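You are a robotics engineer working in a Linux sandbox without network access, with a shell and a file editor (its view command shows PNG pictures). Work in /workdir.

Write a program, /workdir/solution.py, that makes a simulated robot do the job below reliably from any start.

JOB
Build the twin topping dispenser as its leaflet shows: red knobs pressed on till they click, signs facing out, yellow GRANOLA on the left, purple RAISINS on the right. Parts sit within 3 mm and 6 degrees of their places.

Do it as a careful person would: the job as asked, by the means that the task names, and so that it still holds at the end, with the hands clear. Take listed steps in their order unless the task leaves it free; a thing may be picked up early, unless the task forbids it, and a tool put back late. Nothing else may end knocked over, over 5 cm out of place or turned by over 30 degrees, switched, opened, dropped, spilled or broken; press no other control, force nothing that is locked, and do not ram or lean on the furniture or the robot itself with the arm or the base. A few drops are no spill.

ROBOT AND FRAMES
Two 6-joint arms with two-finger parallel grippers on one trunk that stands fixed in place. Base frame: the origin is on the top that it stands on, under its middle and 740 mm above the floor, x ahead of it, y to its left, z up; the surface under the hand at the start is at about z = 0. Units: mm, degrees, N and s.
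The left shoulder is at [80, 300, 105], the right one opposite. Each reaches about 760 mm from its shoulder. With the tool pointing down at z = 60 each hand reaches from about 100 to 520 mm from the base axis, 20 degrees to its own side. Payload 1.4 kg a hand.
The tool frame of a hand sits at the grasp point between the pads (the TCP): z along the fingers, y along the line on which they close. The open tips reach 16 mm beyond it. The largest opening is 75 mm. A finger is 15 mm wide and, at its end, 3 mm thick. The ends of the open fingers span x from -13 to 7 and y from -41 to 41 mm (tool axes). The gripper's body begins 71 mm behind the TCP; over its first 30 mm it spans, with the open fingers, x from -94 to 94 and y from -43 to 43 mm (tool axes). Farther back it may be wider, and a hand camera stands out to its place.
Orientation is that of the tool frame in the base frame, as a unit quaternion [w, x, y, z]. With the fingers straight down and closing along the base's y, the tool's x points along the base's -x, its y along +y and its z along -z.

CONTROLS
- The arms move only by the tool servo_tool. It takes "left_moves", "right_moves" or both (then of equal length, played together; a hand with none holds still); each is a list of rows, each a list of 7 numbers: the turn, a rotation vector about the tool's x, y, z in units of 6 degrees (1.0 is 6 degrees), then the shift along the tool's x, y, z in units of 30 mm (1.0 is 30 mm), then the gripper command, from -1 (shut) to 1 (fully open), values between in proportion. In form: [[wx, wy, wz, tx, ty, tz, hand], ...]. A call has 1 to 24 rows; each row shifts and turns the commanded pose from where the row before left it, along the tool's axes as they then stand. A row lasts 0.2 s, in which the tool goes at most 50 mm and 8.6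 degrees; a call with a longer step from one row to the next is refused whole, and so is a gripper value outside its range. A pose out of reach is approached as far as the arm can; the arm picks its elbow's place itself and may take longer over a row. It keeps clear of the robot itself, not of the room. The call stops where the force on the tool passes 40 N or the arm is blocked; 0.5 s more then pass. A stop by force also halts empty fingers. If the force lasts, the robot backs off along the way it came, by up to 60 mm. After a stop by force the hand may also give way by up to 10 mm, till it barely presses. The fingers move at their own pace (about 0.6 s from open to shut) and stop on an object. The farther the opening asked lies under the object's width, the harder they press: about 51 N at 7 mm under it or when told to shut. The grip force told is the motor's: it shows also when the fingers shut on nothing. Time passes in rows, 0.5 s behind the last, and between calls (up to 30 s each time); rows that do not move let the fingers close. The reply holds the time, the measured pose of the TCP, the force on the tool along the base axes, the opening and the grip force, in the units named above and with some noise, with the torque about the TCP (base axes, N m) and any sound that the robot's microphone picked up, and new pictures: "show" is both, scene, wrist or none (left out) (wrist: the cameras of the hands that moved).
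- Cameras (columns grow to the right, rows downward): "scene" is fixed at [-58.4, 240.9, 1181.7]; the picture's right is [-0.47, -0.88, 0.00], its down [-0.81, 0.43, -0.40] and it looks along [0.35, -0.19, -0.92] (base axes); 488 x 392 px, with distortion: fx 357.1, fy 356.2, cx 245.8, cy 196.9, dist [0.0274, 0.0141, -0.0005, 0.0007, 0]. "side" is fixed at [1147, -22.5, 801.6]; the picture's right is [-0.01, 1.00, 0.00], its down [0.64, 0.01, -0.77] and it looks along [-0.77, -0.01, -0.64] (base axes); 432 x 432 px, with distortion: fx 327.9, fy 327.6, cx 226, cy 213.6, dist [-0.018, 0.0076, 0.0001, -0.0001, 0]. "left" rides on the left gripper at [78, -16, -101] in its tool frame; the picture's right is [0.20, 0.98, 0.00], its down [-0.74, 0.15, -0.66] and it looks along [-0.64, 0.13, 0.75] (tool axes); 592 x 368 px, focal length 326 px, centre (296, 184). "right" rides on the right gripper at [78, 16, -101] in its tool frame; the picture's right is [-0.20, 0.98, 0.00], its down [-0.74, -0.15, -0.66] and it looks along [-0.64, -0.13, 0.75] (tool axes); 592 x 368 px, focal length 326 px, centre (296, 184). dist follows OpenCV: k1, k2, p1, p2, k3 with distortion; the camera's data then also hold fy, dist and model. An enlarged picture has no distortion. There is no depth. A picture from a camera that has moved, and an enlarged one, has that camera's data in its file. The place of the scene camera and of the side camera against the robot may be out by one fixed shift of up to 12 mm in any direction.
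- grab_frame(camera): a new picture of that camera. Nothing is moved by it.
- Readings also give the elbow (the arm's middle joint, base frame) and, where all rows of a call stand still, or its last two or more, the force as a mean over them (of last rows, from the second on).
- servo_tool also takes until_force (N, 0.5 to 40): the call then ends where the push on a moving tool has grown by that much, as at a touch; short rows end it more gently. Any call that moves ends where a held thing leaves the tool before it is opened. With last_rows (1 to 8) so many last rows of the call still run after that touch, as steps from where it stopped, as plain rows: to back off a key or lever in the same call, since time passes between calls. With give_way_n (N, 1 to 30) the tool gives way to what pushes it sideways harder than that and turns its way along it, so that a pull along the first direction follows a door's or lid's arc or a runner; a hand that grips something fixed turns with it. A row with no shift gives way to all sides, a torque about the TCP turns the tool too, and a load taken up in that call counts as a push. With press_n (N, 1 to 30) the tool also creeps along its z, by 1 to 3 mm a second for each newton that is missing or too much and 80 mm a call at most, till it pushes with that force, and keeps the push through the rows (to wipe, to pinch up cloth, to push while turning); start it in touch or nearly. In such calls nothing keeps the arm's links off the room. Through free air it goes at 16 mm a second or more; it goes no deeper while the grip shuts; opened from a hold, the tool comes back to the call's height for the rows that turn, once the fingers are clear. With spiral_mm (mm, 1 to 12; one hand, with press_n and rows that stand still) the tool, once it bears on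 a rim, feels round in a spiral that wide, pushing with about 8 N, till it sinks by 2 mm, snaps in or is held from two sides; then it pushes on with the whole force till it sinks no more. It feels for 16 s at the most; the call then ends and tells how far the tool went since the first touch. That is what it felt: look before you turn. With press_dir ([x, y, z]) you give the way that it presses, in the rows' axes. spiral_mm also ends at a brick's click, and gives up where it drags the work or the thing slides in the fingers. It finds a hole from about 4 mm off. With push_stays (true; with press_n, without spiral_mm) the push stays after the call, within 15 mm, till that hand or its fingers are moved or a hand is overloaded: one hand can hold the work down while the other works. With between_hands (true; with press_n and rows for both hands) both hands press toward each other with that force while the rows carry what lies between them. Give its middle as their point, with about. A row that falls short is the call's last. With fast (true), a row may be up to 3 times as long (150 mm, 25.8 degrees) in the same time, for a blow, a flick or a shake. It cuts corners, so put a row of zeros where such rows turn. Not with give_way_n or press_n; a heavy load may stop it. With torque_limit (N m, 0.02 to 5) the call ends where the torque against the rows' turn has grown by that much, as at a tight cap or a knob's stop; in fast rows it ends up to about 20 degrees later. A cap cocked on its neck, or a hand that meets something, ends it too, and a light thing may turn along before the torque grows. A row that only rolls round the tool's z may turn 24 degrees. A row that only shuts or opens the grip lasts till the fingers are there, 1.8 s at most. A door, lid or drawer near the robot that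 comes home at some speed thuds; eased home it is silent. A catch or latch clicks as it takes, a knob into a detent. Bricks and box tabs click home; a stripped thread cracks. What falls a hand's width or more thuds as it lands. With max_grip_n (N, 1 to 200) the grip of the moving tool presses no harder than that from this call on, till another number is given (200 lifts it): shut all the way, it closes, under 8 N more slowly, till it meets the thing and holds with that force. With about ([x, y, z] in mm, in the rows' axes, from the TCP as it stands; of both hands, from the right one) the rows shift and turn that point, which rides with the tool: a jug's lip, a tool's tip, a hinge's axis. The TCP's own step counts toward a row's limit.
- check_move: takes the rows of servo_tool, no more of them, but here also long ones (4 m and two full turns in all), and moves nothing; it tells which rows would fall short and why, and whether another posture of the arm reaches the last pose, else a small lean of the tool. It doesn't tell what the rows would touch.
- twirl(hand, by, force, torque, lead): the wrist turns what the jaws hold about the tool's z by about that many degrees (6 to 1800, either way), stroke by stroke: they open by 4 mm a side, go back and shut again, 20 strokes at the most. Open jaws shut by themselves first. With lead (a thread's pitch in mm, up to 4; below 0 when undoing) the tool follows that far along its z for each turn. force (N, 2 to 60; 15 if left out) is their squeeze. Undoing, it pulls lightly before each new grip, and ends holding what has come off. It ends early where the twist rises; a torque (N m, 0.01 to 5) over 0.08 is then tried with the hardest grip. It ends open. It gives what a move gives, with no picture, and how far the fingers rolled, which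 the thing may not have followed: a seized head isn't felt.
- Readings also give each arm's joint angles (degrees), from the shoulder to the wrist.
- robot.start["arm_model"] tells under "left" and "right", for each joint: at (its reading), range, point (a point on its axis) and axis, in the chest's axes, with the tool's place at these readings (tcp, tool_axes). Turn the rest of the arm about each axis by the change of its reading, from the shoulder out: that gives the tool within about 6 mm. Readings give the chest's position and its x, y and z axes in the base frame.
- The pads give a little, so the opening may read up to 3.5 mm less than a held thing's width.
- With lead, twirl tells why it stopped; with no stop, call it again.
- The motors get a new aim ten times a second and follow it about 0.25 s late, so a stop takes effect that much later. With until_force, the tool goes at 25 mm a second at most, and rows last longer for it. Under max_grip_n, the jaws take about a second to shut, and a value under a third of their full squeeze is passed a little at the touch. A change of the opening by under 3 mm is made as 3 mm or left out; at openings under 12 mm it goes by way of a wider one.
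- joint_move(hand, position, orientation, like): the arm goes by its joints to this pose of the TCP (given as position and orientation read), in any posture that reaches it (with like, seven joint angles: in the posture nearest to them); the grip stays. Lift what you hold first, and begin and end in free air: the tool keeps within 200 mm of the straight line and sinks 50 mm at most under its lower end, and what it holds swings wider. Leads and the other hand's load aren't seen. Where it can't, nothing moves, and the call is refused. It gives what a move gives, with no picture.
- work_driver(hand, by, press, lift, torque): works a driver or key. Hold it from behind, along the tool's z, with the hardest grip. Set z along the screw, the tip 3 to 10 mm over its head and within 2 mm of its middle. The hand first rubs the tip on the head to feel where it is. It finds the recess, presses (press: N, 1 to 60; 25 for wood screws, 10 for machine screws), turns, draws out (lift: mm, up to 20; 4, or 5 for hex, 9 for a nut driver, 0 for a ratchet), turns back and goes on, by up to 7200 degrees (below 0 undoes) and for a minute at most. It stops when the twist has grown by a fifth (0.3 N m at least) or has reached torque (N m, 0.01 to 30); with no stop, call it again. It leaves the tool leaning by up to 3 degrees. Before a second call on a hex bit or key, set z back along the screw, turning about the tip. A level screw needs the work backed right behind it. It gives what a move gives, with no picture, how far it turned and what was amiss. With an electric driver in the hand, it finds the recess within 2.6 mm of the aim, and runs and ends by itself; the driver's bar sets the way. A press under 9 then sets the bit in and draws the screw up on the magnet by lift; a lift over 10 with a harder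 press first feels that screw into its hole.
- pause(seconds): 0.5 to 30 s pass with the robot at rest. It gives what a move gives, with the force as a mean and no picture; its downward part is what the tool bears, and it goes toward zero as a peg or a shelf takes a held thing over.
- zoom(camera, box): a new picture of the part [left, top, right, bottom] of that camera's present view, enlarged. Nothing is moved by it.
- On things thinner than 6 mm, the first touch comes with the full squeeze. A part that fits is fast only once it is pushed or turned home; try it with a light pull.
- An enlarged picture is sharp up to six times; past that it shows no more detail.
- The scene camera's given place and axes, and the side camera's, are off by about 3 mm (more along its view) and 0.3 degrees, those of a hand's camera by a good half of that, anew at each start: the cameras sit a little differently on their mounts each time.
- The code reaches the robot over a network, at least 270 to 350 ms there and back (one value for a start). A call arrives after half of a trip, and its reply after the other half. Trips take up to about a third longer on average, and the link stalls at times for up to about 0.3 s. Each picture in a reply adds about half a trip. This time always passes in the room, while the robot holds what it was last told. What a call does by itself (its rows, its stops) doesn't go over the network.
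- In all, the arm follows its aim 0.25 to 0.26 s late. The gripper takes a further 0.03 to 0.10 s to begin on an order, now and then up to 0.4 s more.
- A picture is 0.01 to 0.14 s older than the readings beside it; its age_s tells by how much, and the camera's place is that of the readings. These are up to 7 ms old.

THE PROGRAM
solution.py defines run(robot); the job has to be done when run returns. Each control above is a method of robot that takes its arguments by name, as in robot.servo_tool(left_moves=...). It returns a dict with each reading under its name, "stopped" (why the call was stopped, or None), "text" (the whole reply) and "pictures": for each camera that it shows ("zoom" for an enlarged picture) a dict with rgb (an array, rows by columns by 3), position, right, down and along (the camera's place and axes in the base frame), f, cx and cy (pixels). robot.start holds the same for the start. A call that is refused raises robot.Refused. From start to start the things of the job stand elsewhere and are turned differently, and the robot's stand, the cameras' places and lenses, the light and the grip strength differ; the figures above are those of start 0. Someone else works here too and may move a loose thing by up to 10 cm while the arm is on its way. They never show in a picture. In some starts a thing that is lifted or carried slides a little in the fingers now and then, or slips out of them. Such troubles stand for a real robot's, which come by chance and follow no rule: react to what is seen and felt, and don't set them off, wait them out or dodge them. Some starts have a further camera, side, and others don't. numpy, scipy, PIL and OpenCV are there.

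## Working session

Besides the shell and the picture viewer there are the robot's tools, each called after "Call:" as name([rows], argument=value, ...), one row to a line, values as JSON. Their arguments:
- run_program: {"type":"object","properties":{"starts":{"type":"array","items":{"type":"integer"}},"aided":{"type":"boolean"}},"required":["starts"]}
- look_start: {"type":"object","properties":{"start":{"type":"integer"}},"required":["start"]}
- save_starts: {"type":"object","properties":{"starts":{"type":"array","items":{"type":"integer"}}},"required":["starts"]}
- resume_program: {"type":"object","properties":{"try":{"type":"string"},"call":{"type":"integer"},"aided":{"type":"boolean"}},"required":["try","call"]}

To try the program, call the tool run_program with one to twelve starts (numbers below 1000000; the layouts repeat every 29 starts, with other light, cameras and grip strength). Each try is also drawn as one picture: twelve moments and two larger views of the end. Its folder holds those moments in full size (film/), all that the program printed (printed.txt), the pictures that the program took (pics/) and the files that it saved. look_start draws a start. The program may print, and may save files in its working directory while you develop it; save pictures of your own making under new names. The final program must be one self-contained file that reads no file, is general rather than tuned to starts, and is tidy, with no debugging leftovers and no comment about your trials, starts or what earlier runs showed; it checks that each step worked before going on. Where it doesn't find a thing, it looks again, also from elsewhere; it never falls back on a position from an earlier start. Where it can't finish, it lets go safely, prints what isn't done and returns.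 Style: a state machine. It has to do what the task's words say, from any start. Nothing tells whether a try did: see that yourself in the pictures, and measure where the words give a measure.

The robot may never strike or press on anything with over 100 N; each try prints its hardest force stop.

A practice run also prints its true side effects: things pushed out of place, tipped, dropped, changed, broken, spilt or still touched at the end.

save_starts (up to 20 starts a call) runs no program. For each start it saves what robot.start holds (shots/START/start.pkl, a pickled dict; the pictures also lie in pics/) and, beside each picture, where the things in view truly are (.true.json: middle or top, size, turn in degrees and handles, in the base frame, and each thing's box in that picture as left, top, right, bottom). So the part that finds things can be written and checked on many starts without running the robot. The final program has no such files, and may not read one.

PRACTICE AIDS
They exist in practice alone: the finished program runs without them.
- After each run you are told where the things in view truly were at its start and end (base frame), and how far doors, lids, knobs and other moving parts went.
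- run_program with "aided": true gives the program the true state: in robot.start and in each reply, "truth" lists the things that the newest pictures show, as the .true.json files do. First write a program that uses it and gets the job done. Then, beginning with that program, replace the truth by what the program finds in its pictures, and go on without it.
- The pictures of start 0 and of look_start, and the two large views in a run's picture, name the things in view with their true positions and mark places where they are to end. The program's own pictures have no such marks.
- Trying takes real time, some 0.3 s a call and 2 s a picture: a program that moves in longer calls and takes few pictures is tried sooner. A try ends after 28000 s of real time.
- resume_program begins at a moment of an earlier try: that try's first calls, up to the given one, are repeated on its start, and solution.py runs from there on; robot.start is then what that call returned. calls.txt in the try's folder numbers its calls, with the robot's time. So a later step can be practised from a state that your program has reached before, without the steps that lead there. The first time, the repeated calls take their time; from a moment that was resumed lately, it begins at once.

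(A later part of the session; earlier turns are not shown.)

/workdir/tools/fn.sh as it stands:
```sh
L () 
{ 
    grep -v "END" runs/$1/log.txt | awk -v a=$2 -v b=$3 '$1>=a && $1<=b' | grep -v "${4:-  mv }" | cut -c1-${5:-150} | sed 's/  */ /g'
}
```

```bash
cd /workdir && . tools/fn.sh; L 036_start88 712 762 "  mv r" 150 | sed 's/cost.*//' | tail -32; echo ....; L 036_start88 880 1245 "  mv \|look\|proof\|== choose" 150 | sed 's/cost.*//' | cut -c1-125 | head -70
```

```text
 716.2 c507 look99 le 0.1s d [-0.1 0.0 -0.0 0.0 -0.1 0.3] *59/0.46 
 732.8 c510 mv l n44 lag [ 0.5 -0.1 0.4 1.7 -0.9 -2.4] F [-1.4 3.3 0.3] gap 40.6
 733.8 c511 mv l n1 lag [ 0.1 0.2 -0.2 -0.9 -0.6 -0.1] F [-1.2 2.2 -0.7] gap 40.6
 733.8 c512 look100 le 0.1s d [-0.1 0.4 0.1 -0.4 0.0 -0.2] *57/0.53 sta 26/0.68
 737.0 c513 mv l n9 lag [ 0.0 0.4 -0.2 -0.6 -0.9 0.5] F [ 1.5 -3.7 -1.0] gap 40.6
 737.0 c513 == line_up knob left st 1 
 738.0 c514 mv l n1 lag [-0.1 0.4 -0.1 -2.3 -0.5 0.3] F [-0.1 -0.6 0.3] gap 40.6
 738.0 c517 look101 le+si+sc 0.4s d [-0.2 -0.5 0.1 0.6 0.0 -0.6] *115/0.54 sta 795/0.62
 738.0 c517 miss [ 0.0 -32.0 0.0] 1.78 [ 0.4 0.0 0.1 -2.3 -0.3 -0.1] Terr [-0.9 -0.3 0.2] tilt 91/90 yaw -4/-1
 738.0 c517 == line_up knob left st 1 
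 741.4 c518 mv l n4 lag [-0.1 0.2 -0.4 -1.2 -0.2 0.0] F [-1.4 3.0 0.0] gap 40.6
 742.4 c519 mv l n1 lag [ 0.1 0.1 0.1 -0.0 0.2 -0.4] F [ 0.6 -0.1 0.4] gap 40.6
 742.4 c522 look102 le+si+sc 0.4s d [-0.2 -0.2 0.1 0.3 -0.0 -0.2] *113/0.51 sta 900/0.59
 742.4 c522 miss [ 0.0 -18.0 0.0] 1.68 [ 0.5 0.0 0.1 -2.2 -0.5 0.3] Terr [-0.4 -0.1 -0.2] tilt 91/90 yaw -3/-1
 745.2 c523 mv l n1 lag [ 0.2 0.0 -0.1 -1.4 0.1 0.4] F [ 1.3 0.6 -3.2] gap 40.6
 746.3 c524 mv l n1 lag [-0.1 0.1 -0.0 -0.0 0.5 1.0] F [ 1.0 -1.1 -3.0] gap 40.6
 747.3 c525 mv l n1 lag [-0.2 -0.0 -0.0 0.1 -0.9 0.8] F [ 0.6 -2.0 -1.1] gap 40.6
 747.3 c528 look103 le+si+sc 0.4s d [-0.2 0.0 0.0 0.0 -0.1 -0.1] *112/0.53 sta 904/0.59
 747.3 c528 miss [ 0.0 -18.0 0.0] 1.00 [-0.0 -0.0 -0.2 0.9 -0.7 -1.3] Terr [-0.4 -0.8 0.3] tilt 90/90 yaw -0/-1
 750.1 c529 mv l n1 lag [-0.4 -0.3 0.2 0.6 0.2 1.3] F [ 1.5 -3.5 -2.3] gap 40.6
 751.2 c530 mv l n1 lag [ 0.0 0.2 -0.2 -1.4 -1.1 0.2] F [-0.5 0.3 -3.8] gap 40.6
 752.2 c531 mv l n1 lag [-0.0 -0.1 0.1 0.5 0.9 -1.2] F [-0.9 0.1 -0.9] gap 40.6
 752.2 c534 look104 le+si+sc 0.4s d [-0.2 0.0 0.0 0.1 -0.0 -0.1] *114/0.54 sta 901/0.60
 752.2 c534 miss [ 0.0 -18.0 0.0] 1.51 [ 0.2 0.0 -0.2 -0.2 0.4 2.0] Terr [-0.4 -1. 0.1] tilt 90/90 yaw -1/-1
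 755.0 c535 mv l n1 lag [ 0.1 -0.1 -0.0 0.8 0.6 -0.1] F [ 1.1 -0.6 -1.7] gap 40.6
 755.0 c538 look105 le+si+sc 0.5s d [-0.1 0.0 0.0 -0.0 -0.1 -0.0] *113/0.55 sta 902/0.60
 755.0 c538 miss [ 0.0 -18.0 0.0] 0.73 [ 0.1 -0.0 -0.2 0.9 -0.0 0.0] Terr [-0.5 -0.5 -0. ] tilt 90/90 yaw -0/-1
 755.0 c538 == insert knob left st 1 
 758.3 c539 mv l n3 lag [ 0.3 0.1 0.3 0.2 -1.4 -2.8] F [-1.8 5.4 1.6] gap 40.6
 759.3 c540 mv l n1 lag [ 0.3 0.1 0.3 0.2 -1.3 -3.4] F [0.3 4.6 1.4] gap 40.6
 760.7 c541 mv l n3 lag [ 0.7 0.3 0.7 -0.2 -5.0 -7.2] F [-0.9 9.3 2.2] gap 40.6
 761.7 c542 mv l n1 lag [ 0.1 0.0 -0.2 1.2 3.6 0.4] F [ 0.1 -2.0 1.0] gap 40.6
....
 881.8 c617 == survey cpu 89
 894.5 c629 ADD knob [299.8 -3.5 14.5] 1.43 
 894.5 c629 == confirm cpu 91
 913.5 c633 RATE knob 0.61
 913.5 c633 RATE knob 0.61
 913.5 c633 RATE knob 0.36
 913.5 c633 RATE knob 0.25
 913.5 c633 RATE knob 0.25
 913.5 c633 RATE knob 0.27
 913.5 c633 RATE knob 0.27
 913.5 c633 RATE knob 0.28
 913.5 c633 RATE knob 0.26
 913.5 c633 RATE knob 0.61
 913.5 c633 RATE knob 0.25
 913.5 c634 RATE knob 0.64
 913.5 c636 == approach knob left st 0 
 956.3 c643 == grasp knob left st 0 
 965.1 c649 == carry knob left st 0 
 981.4 c657 == line_up knob left st 0 
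 982.4 c661 miss [ 0.0 -32.0 0.0] 1.12 [-0.0 0.0 -0.1 1.5 1.1 0.4] Terr [-1.8 -1.6 -0.3] tilt 90/90 yaw -1/-1
 982.4 c661 == line_up knob left st 0 
 988.0 c667 miss [ 0.0 -18.0 0.0] 1.29 [-0.2 0.0 -0.0 -0.8 -0.3 1.6] Terr [-0.8 -1.3 -0.5] tilt 90/90 yaw -1/-1
 993.0 c673 miss [ 0.0 -18.0 0.0] 0.85 [-0.2 -0.0 -0.3 0.7 0.1 -1.1] Terr [-1.2 -1.6 0.1] tilt 90/90 yaw -1/-1
 996.0 c677 miss [ 0.0 -18.0 0.0] 0.51 [-0.2 0.0 0.1 -0.3 0.1 -0.7] Terr [-1.2 -0.7 -0.3] tilt 90/90 yaw 0/-1
 996.0 c677 == insert knob left st 0 
1005.0 c683 == brace knob left st 0 
1008.9 c687 CHANGE [-0.0 -0.0 0.1 2.1 0.4 0.0]
1019.0 c696 == press knob left st 0 
1039.7 c714 == brace knob left st 0 
1042.1 c718 CHANGE [-0.0 -0.0 0.1 2.3 0.1 -0.0]
1052.4 c727 == press knob left st 0 
1099.1 c760 == brace knob left st 0 
1109.1 c770 == press knob left st 0 
1144.2 c796 == withdraw knob left st 0 
1148.1 c797 PRINT withdraw: the knob doesn't go in
1148.1 c797 == recover knob left st 0 
1148.1 c797 == survey cpu 130
1164.8 c810 == carry knob left st 0 
1190.4 c819 == line_up knob left st 0 
1191.4 c823 miss [ 0.0 -32.0 0.0] 1.62 [ 1.1 0.0 -1.8 2.1 -0.3 -0.3] Terr [-1.8 -1.2 -0.2] tilt 92/90 yaw -10/-2
1191.4 c823 == line_up knob left st 0 
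1197.3 c829 miss [ 0.0 -18.0 0.0] 0.96 [ 0.1 0.0 -0.2 1.2 0.4 -0.9] Terr [-1.5 -1. 0.1] tilt 90/90 yaw -3/-2
1202.4 c835 miss [ 0.0 -18.0 0.0] 1.75 [-0.1 -0.0 -0.4 1.7 0.0 -2.3] Terr [-0.9 -0.5 -0.6] tilt 90/90 yaw -1/-2
1207.4 c841 miss [ 0.0 -18.0 0.0] 0.13 [0.1 0.0 0.1 0.1 0.1 0.1] Terr [-1.4 -0.6 0.1] tilt 90/90 yaw -3/-1
1207.4 c841 == insert knob left st 0 
1214.5 c845 == brace knob left st 0 
1228.8 c856 == press knob left st 0 
1242.7 c868 HEARD heard: snap
```

```bash
cd /workdir && . tools/fn.sh; L 036_start88 996 1150 "  mv r\|proof" 130 | sed 's/cost.*//; s/ gap.*//' | head -84 | awk '{$2="";print}'; echo; L 036_start88 1207 1245 "  mv r\|proof" 130 | sed 's/cost.*//; s/ gap.*//'| awk '{$2="";print}'
```

```text
996.0  mv l n1 lag [ 0.1 0.0 -0.3 -0.0 0.8 -0.3] F [ 1.6 -2.6 1.2]
996.0  look116 le+sc+ri 0.5s d [ 0.1 -0.1 0.0 0.0 0.0 0.1] *148/0.56 sta 313/0.65
996.0  miss [ 0.0 -18.0 0.0] 0.51 [-0.2 0.0 0.1 -0.3 0.1 -0.7] Terr [-1.2 -0.7 -0.3] tilt 90/90 yaw 0/-1
996.0  == insert knob left st 0
999.6  mv l n4 lag [ 0.1 0.4 -0.2 -0.9 -2.0 -4.5] F [-1.7 4.3 0.0]
1000.6  mv l n1 lag [-0.1 0.1 -0.0 -1.0 -1.7 -4.6] F [-0.6 4.0 -0.1]
1002.0  mv l n3 lag [-1.2 -0.6 -0.8 -2.7 -6.0 -1.5] F [-3.8 11.0 -0.9]
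1003.0  mv l n1 lag [-0.6 -0.2 -0.8 -4.0 -5.7 1.8] F [2.5 1.0 2.0]
1004.0  mv l n1 lag [-0.5 -0.2 -0.7 -4.2 -4.8 0.4] F [-1.9 9.4 1.8]
1005.0  mv l n1 lag [-0.4 -0.1 -0.6 -4.4 -3.8 -1.7] F [-2.5 11.9 1.8]
1005.0  == brace knob left st 0
1008.9  CHANGE [-0.0 -0.0 0.1 2.1 0.4 0.0]
1008.9  look117 ri 0.2s d [ 0.0 -0.0 -0.1 -0.0 -0.0 0.0] *18/0.63 whe 196/0.27 hou 101/0.35
1008.9  look118 ri+si+sc 0.6s d [ 0.0 -0.0 0.1 -0.3 0.2 0.0] *778/0.52 whe 277/0.28 whe 110/0.36 hou 184/0.34
1019.0  == press knob left st 0
1021.1  mv l n5 lag [ -0.1 1.0 -3.2 -18.9 -11.6 -13.5] F [ 0.0 10.3 4.2]
1023.0  mv l n4 lag [ 0.5 1.2 -1.3 -4.9 0.5 -5.7] F [0.3 4.0 1.3]
1025.1  mv l n5 lag [ 0.9 1.3 -3.3 -21.1 -7.4 -17.9] F [1.9 9.6 5.5]
1027.0  mv l n4 lag [ 1.9 2.5 -4.6 -33.7 -11.0 -29.0] F [-0.4 16.0 6.3]
1029.2  mv l n7 lag [0.8 0.2 1.2 6.1 9.0 2.7] F [ 1.4 -3.3 0.2]
1033.0  look119 le+si+ri 0.6s d [-0.4 0.3 0.0 0.0 -0.1 0.3] *88/0.37 sta 514/0.49 whe 202/0.19 whe 132/0.34 hop 296/0.29
1036.7  mv l n4 lag [ 1.3 0.1 1.1 5.1 7.8 -1.7] F [-2.3 3.4 -1.4]
1037.7  mv l n1 lag [ 0.4 -0.0 0.7 3.0 4.2 0.7] F [ 0.0 -1.4 0.4]
1038.7  mv l n1 lag [ 0.0 -0.2 0.4 1.3 2.0 3.7] F [ 1.4 -2.7 -0.2]
1039.7  mv l n1 lag [-0.5 -0.0 -0.0 0.1 0.9 5.7] F [-3.0 5.2 -1.2]
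1039.7  == brace knob left st 0
1042.1  CHANGE [-0.0 -0.0 0.1 2.3 0.1 -0.0]
1042.1  look120 ri 0.2s d [-0.0 -0.0 0.1 -0.1 -0.1 -0.0] *18/0.65 whe 201/0.17 hou 113/0.26
1042.1  look121 ri+si+sc 0.5s d [-0.0 -0.0 0.2 0.2 -0.2 -0.0] *766/0.51 whe 280/0.22 kno 30/0.25
1052.4  == press knob left st 0
1054.5  mv l n5 lag [ 0.2 0.5 -0.4 -1.5 0.5 -2.2] F [ 1.3 -1.6 -0.6]
1056.7  mv l n5 lag [ -0.5 0.9 -2.4 -14.7 -8.3 -6.7] F [-1.8 9.5 1.2]
1058.6  mv l n4 lag [ 0.5 2.0 -3.6 -24.6 -10.6 -18.6] F [1.9 9.1 4.3]
1060.5  mv l n4 lag [ 1.2 2.8 -4.9 -34.2 -13.6 -30.2] F [ 0.3 14.3 5.9]
1062.2  mv l n3 lag [ 1.6 3.3 -6.0 -43.7 -16.8 -39.2] F [ 0.0 16.5 6.8]
1065.7  mv l n12 lag [ 2.2 4.1 -7.0 -51.6 -18.7 -47.8] F [ 3.1 14.2 8.4]
1069.2  mv l n12 lag [ 2.3 4.6 -8.0 -59.3 -21.3 -52.8] F [ 2.0 17.7 9.8]
1072.7  mv l n12 lag [ 2.6 5.0 -8.8 -66.9 -22.8 -60.3] F [ 2.7 22.3 12.0]
1076.2  mv l n12 lag [ 3.5 6.1 -10.0 -76.0 -23.6 -68.9] F [ 4.2 19.6 14.5]
1079.7  mv l n12 lag [ 3.1 6.2 -10.8 -83.9 -26.4 -73.9] F [ 1.0 28.9 12.8]
1083.2  mv l n12 lag [ 4.5 7.1 -11.7 -92.5 -24.4 -84.1] F [ 4.2 25.1 16.7]
1086.8  mv l n12 lag [ 4.8 7.7 -13.0 -102.0 -26.9 -89.1] F [ 0.1 33.4 15.7]
1090.1  mv l n12 lag [ 0.0 0.3 0.0 -0.6 0.6 0.7] F [ 5.1 -8.0 1.1]
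1093.9  look122 le+si+ri 0.7s d [-0.2 0.3 0.0 -0.1 -0.1 -0.0] *115/0.40 sta 472/0.58 whe 178/0.21 whe 129/0.36 hop 322/0.3
1097.1  mv l n1 lag [ 0.1 0.1 0.0 -1.1 0.4 2.3] F [ 3.3 -6.8 0.9]
1098.1  mv l n1 lag [ 0.3 0.2 -0.1 0.8 1.1 -0.0] F [ 0.6 -3.3 0.4]
1099.1  mv l n1 lag [-0.3 0.1 0.1 0.1 -0.6 0.5] F [-0.9 1.1 0.2]
1099.1  == brace knob left st 0
1100.5  look123 ri 0.2s d [ 0.0 0.0 -0.3 -0.1 0.1 0.0] *18/0.61 whe 213/0.16 hou 113/0.24
1109.1  == press knob left st 0
1111.3  mv l n5 lag [-0.1 0.1 -0.3 -0.7 -0.9 -1.4] F [-2.8 3.4 -0.1]
1113.4  mv l n5 lag [ 0.5 1.0 -2.4 -15.0 -7.4 -11.5] F [-0.6 6.4 2.9]
1115.1  mv l n3 lag [ -0.1 1.0 -3.4 -22.3 -11.1 -13.4] F [-0.4 9.0 3.1]
1117.0  mv l n4 lag [ 1.1 2.4 -4.6 -32.6 -13.4 -28.0] F [ 0.2 11.0 5.9]
1118.9  mv l n4 lag [ 1.3 2.9 -5.8 -41.4 -16.6 -38.4] F [ 2.0 12.0 8.1]
1122.9  mv l n13 lag [ 2.6 4.1 -6.9 -53.3 -18.8 -51.9] F [-2.0 19.9 8.6]
1126.6  mv l n12 lag [ 2.4 4.6 -8.2 -62.2 -22.2 -57.1] F [ 0.2 21.9 9.2]
1130.1  mv l n12 lag [ 3.1 5.1 -9.1 -69.7 -23.2 -65.0] F [ 1.2 22.3 11.3]
1133.6  mv l n12 lag [ 2.9 5.4 -9.9 -78.4 -25.5 -71.7] F [ 4.4 21.9 14.8]
1137.3  mv l n13 lag [ 4.3 6.7 -11.2 -88.3 -24.3 -81.4] F [ 5.3 21.7 17.1]
1140.4  mv l n11 lag [-0.2 0.1 0.0 0.9 1.1 0.8] F [-3.9 5.4 -1.5]
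1144.2  look124 le+si+ri 0.6s d [ 0.2 -0.3 -0.1 0.1 0.1 -0.1] *121/0.40 sta 473/0.58 whe 176/0.21 hop 331/0.32
1144.2  == withdraw knob left st 0
1148.1  mv l n5 lag [-0.2 -0.1 -0.1 -0.6 0.8 1.4] F [-0.7 1.2 -0.3]
1148.1  PRINT withdraw: the knob doesn't go in
1148.1  == recover knob left st 0
1148.1  == survey cpu 130

1207.4  mv l n1 lag [ 0.4 0.2 -0.1 0.3 0.3 -0.6] F [ 1.0 -2.4 1.1]
1207.4  look130 le+ri+si 0.6s d [-0.0 -0.0 -0.1 0.0 0.0 0.2] *171/0.58 sta 572/0.64
1207.4  miss [ 0.0 -18.0 0.0] 0.13 [0.1 0.0 0.1 0.1 0.1 0.1] Terr [-1.4 -0.6 0.1] tilt 90/90 yaw -3/-1
1207.4  == insert knob left st 0
1211.1  mv l n4 lag [-0.2 0.1 -0.0 -0.0 -0.1 -1.5] F [-0.4 1.2 0.4]
1212.1  mv l n1 lag [ 0.5 0.3 0.3 -0.4 -0.4 -1.4] F [ 2.5 -4.9 0.2]
1213.5  mv l n3 lag [ 0.2 0.1 0.2 -0.4 -0.1 -1.1] F [-0.6 2.4 -0.9]
1214.5  mv l n1 lag [ 0.2 0.1 0.2 0.4 0.7 -0.6] F [ 1.1 -2.0 0.0]
1214.5  == brace knob left st 0
1220.2  look131 ri 0.3s d [-0.0 -0.0 0.2 0.1 -0.0 0.0] *20/0.61
1228.8  == press knob left st 0
1231.1  mv l n6 lag [ 2.6 2.1 -2.9 -15.7 -3.7 -20.2] F [-0.9 7.1 1.2]
1233.0  mv l n4 lag [ 2.9 3.2 -5.5 -27.9 -9.1 -30.5] F [1.4 7.5 3.3]
1234.9  mv l n4 lag [ 4.0 4.3 -7.1 -37.0 -11.5 -41.9] F [1.4 7.1 5.0]
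1236.8  mv l n4 lag [ 4.7 5.3 -8.9 -46.7 -14.8 -50.9] F [1.7 9.4 6.9]
1238.8  mv l n4 lag [ 5.3 6.4 -10.4 -57.6 -17.1 -60.1] F [-1.4 17.5 7.2]
1242.7  HEARD heard: snap
1242.7  mv l n13 lag [ 6.9 7.9 -12.4 -69.9 -17.6 -71.5] F [ 0.3 19.8 8.4]
```

```bash
cd /workdir && ls && wc -l src/*.py
```

```text
__pycache__
old
pics
runs
shots
solution.py
src
start0
tools
v
   125 src/a_base.py
   168 src/b_shape.py
   134 src/c_models.py
   347 src/d_vision.py
   229 src/e_arm.py
   225 src/f_rig.py
   161 src/g_kinds.py
   515 src/h_plan.py
   337 src/i_sight.py
   719 src/j_job.py
  2960 total
```

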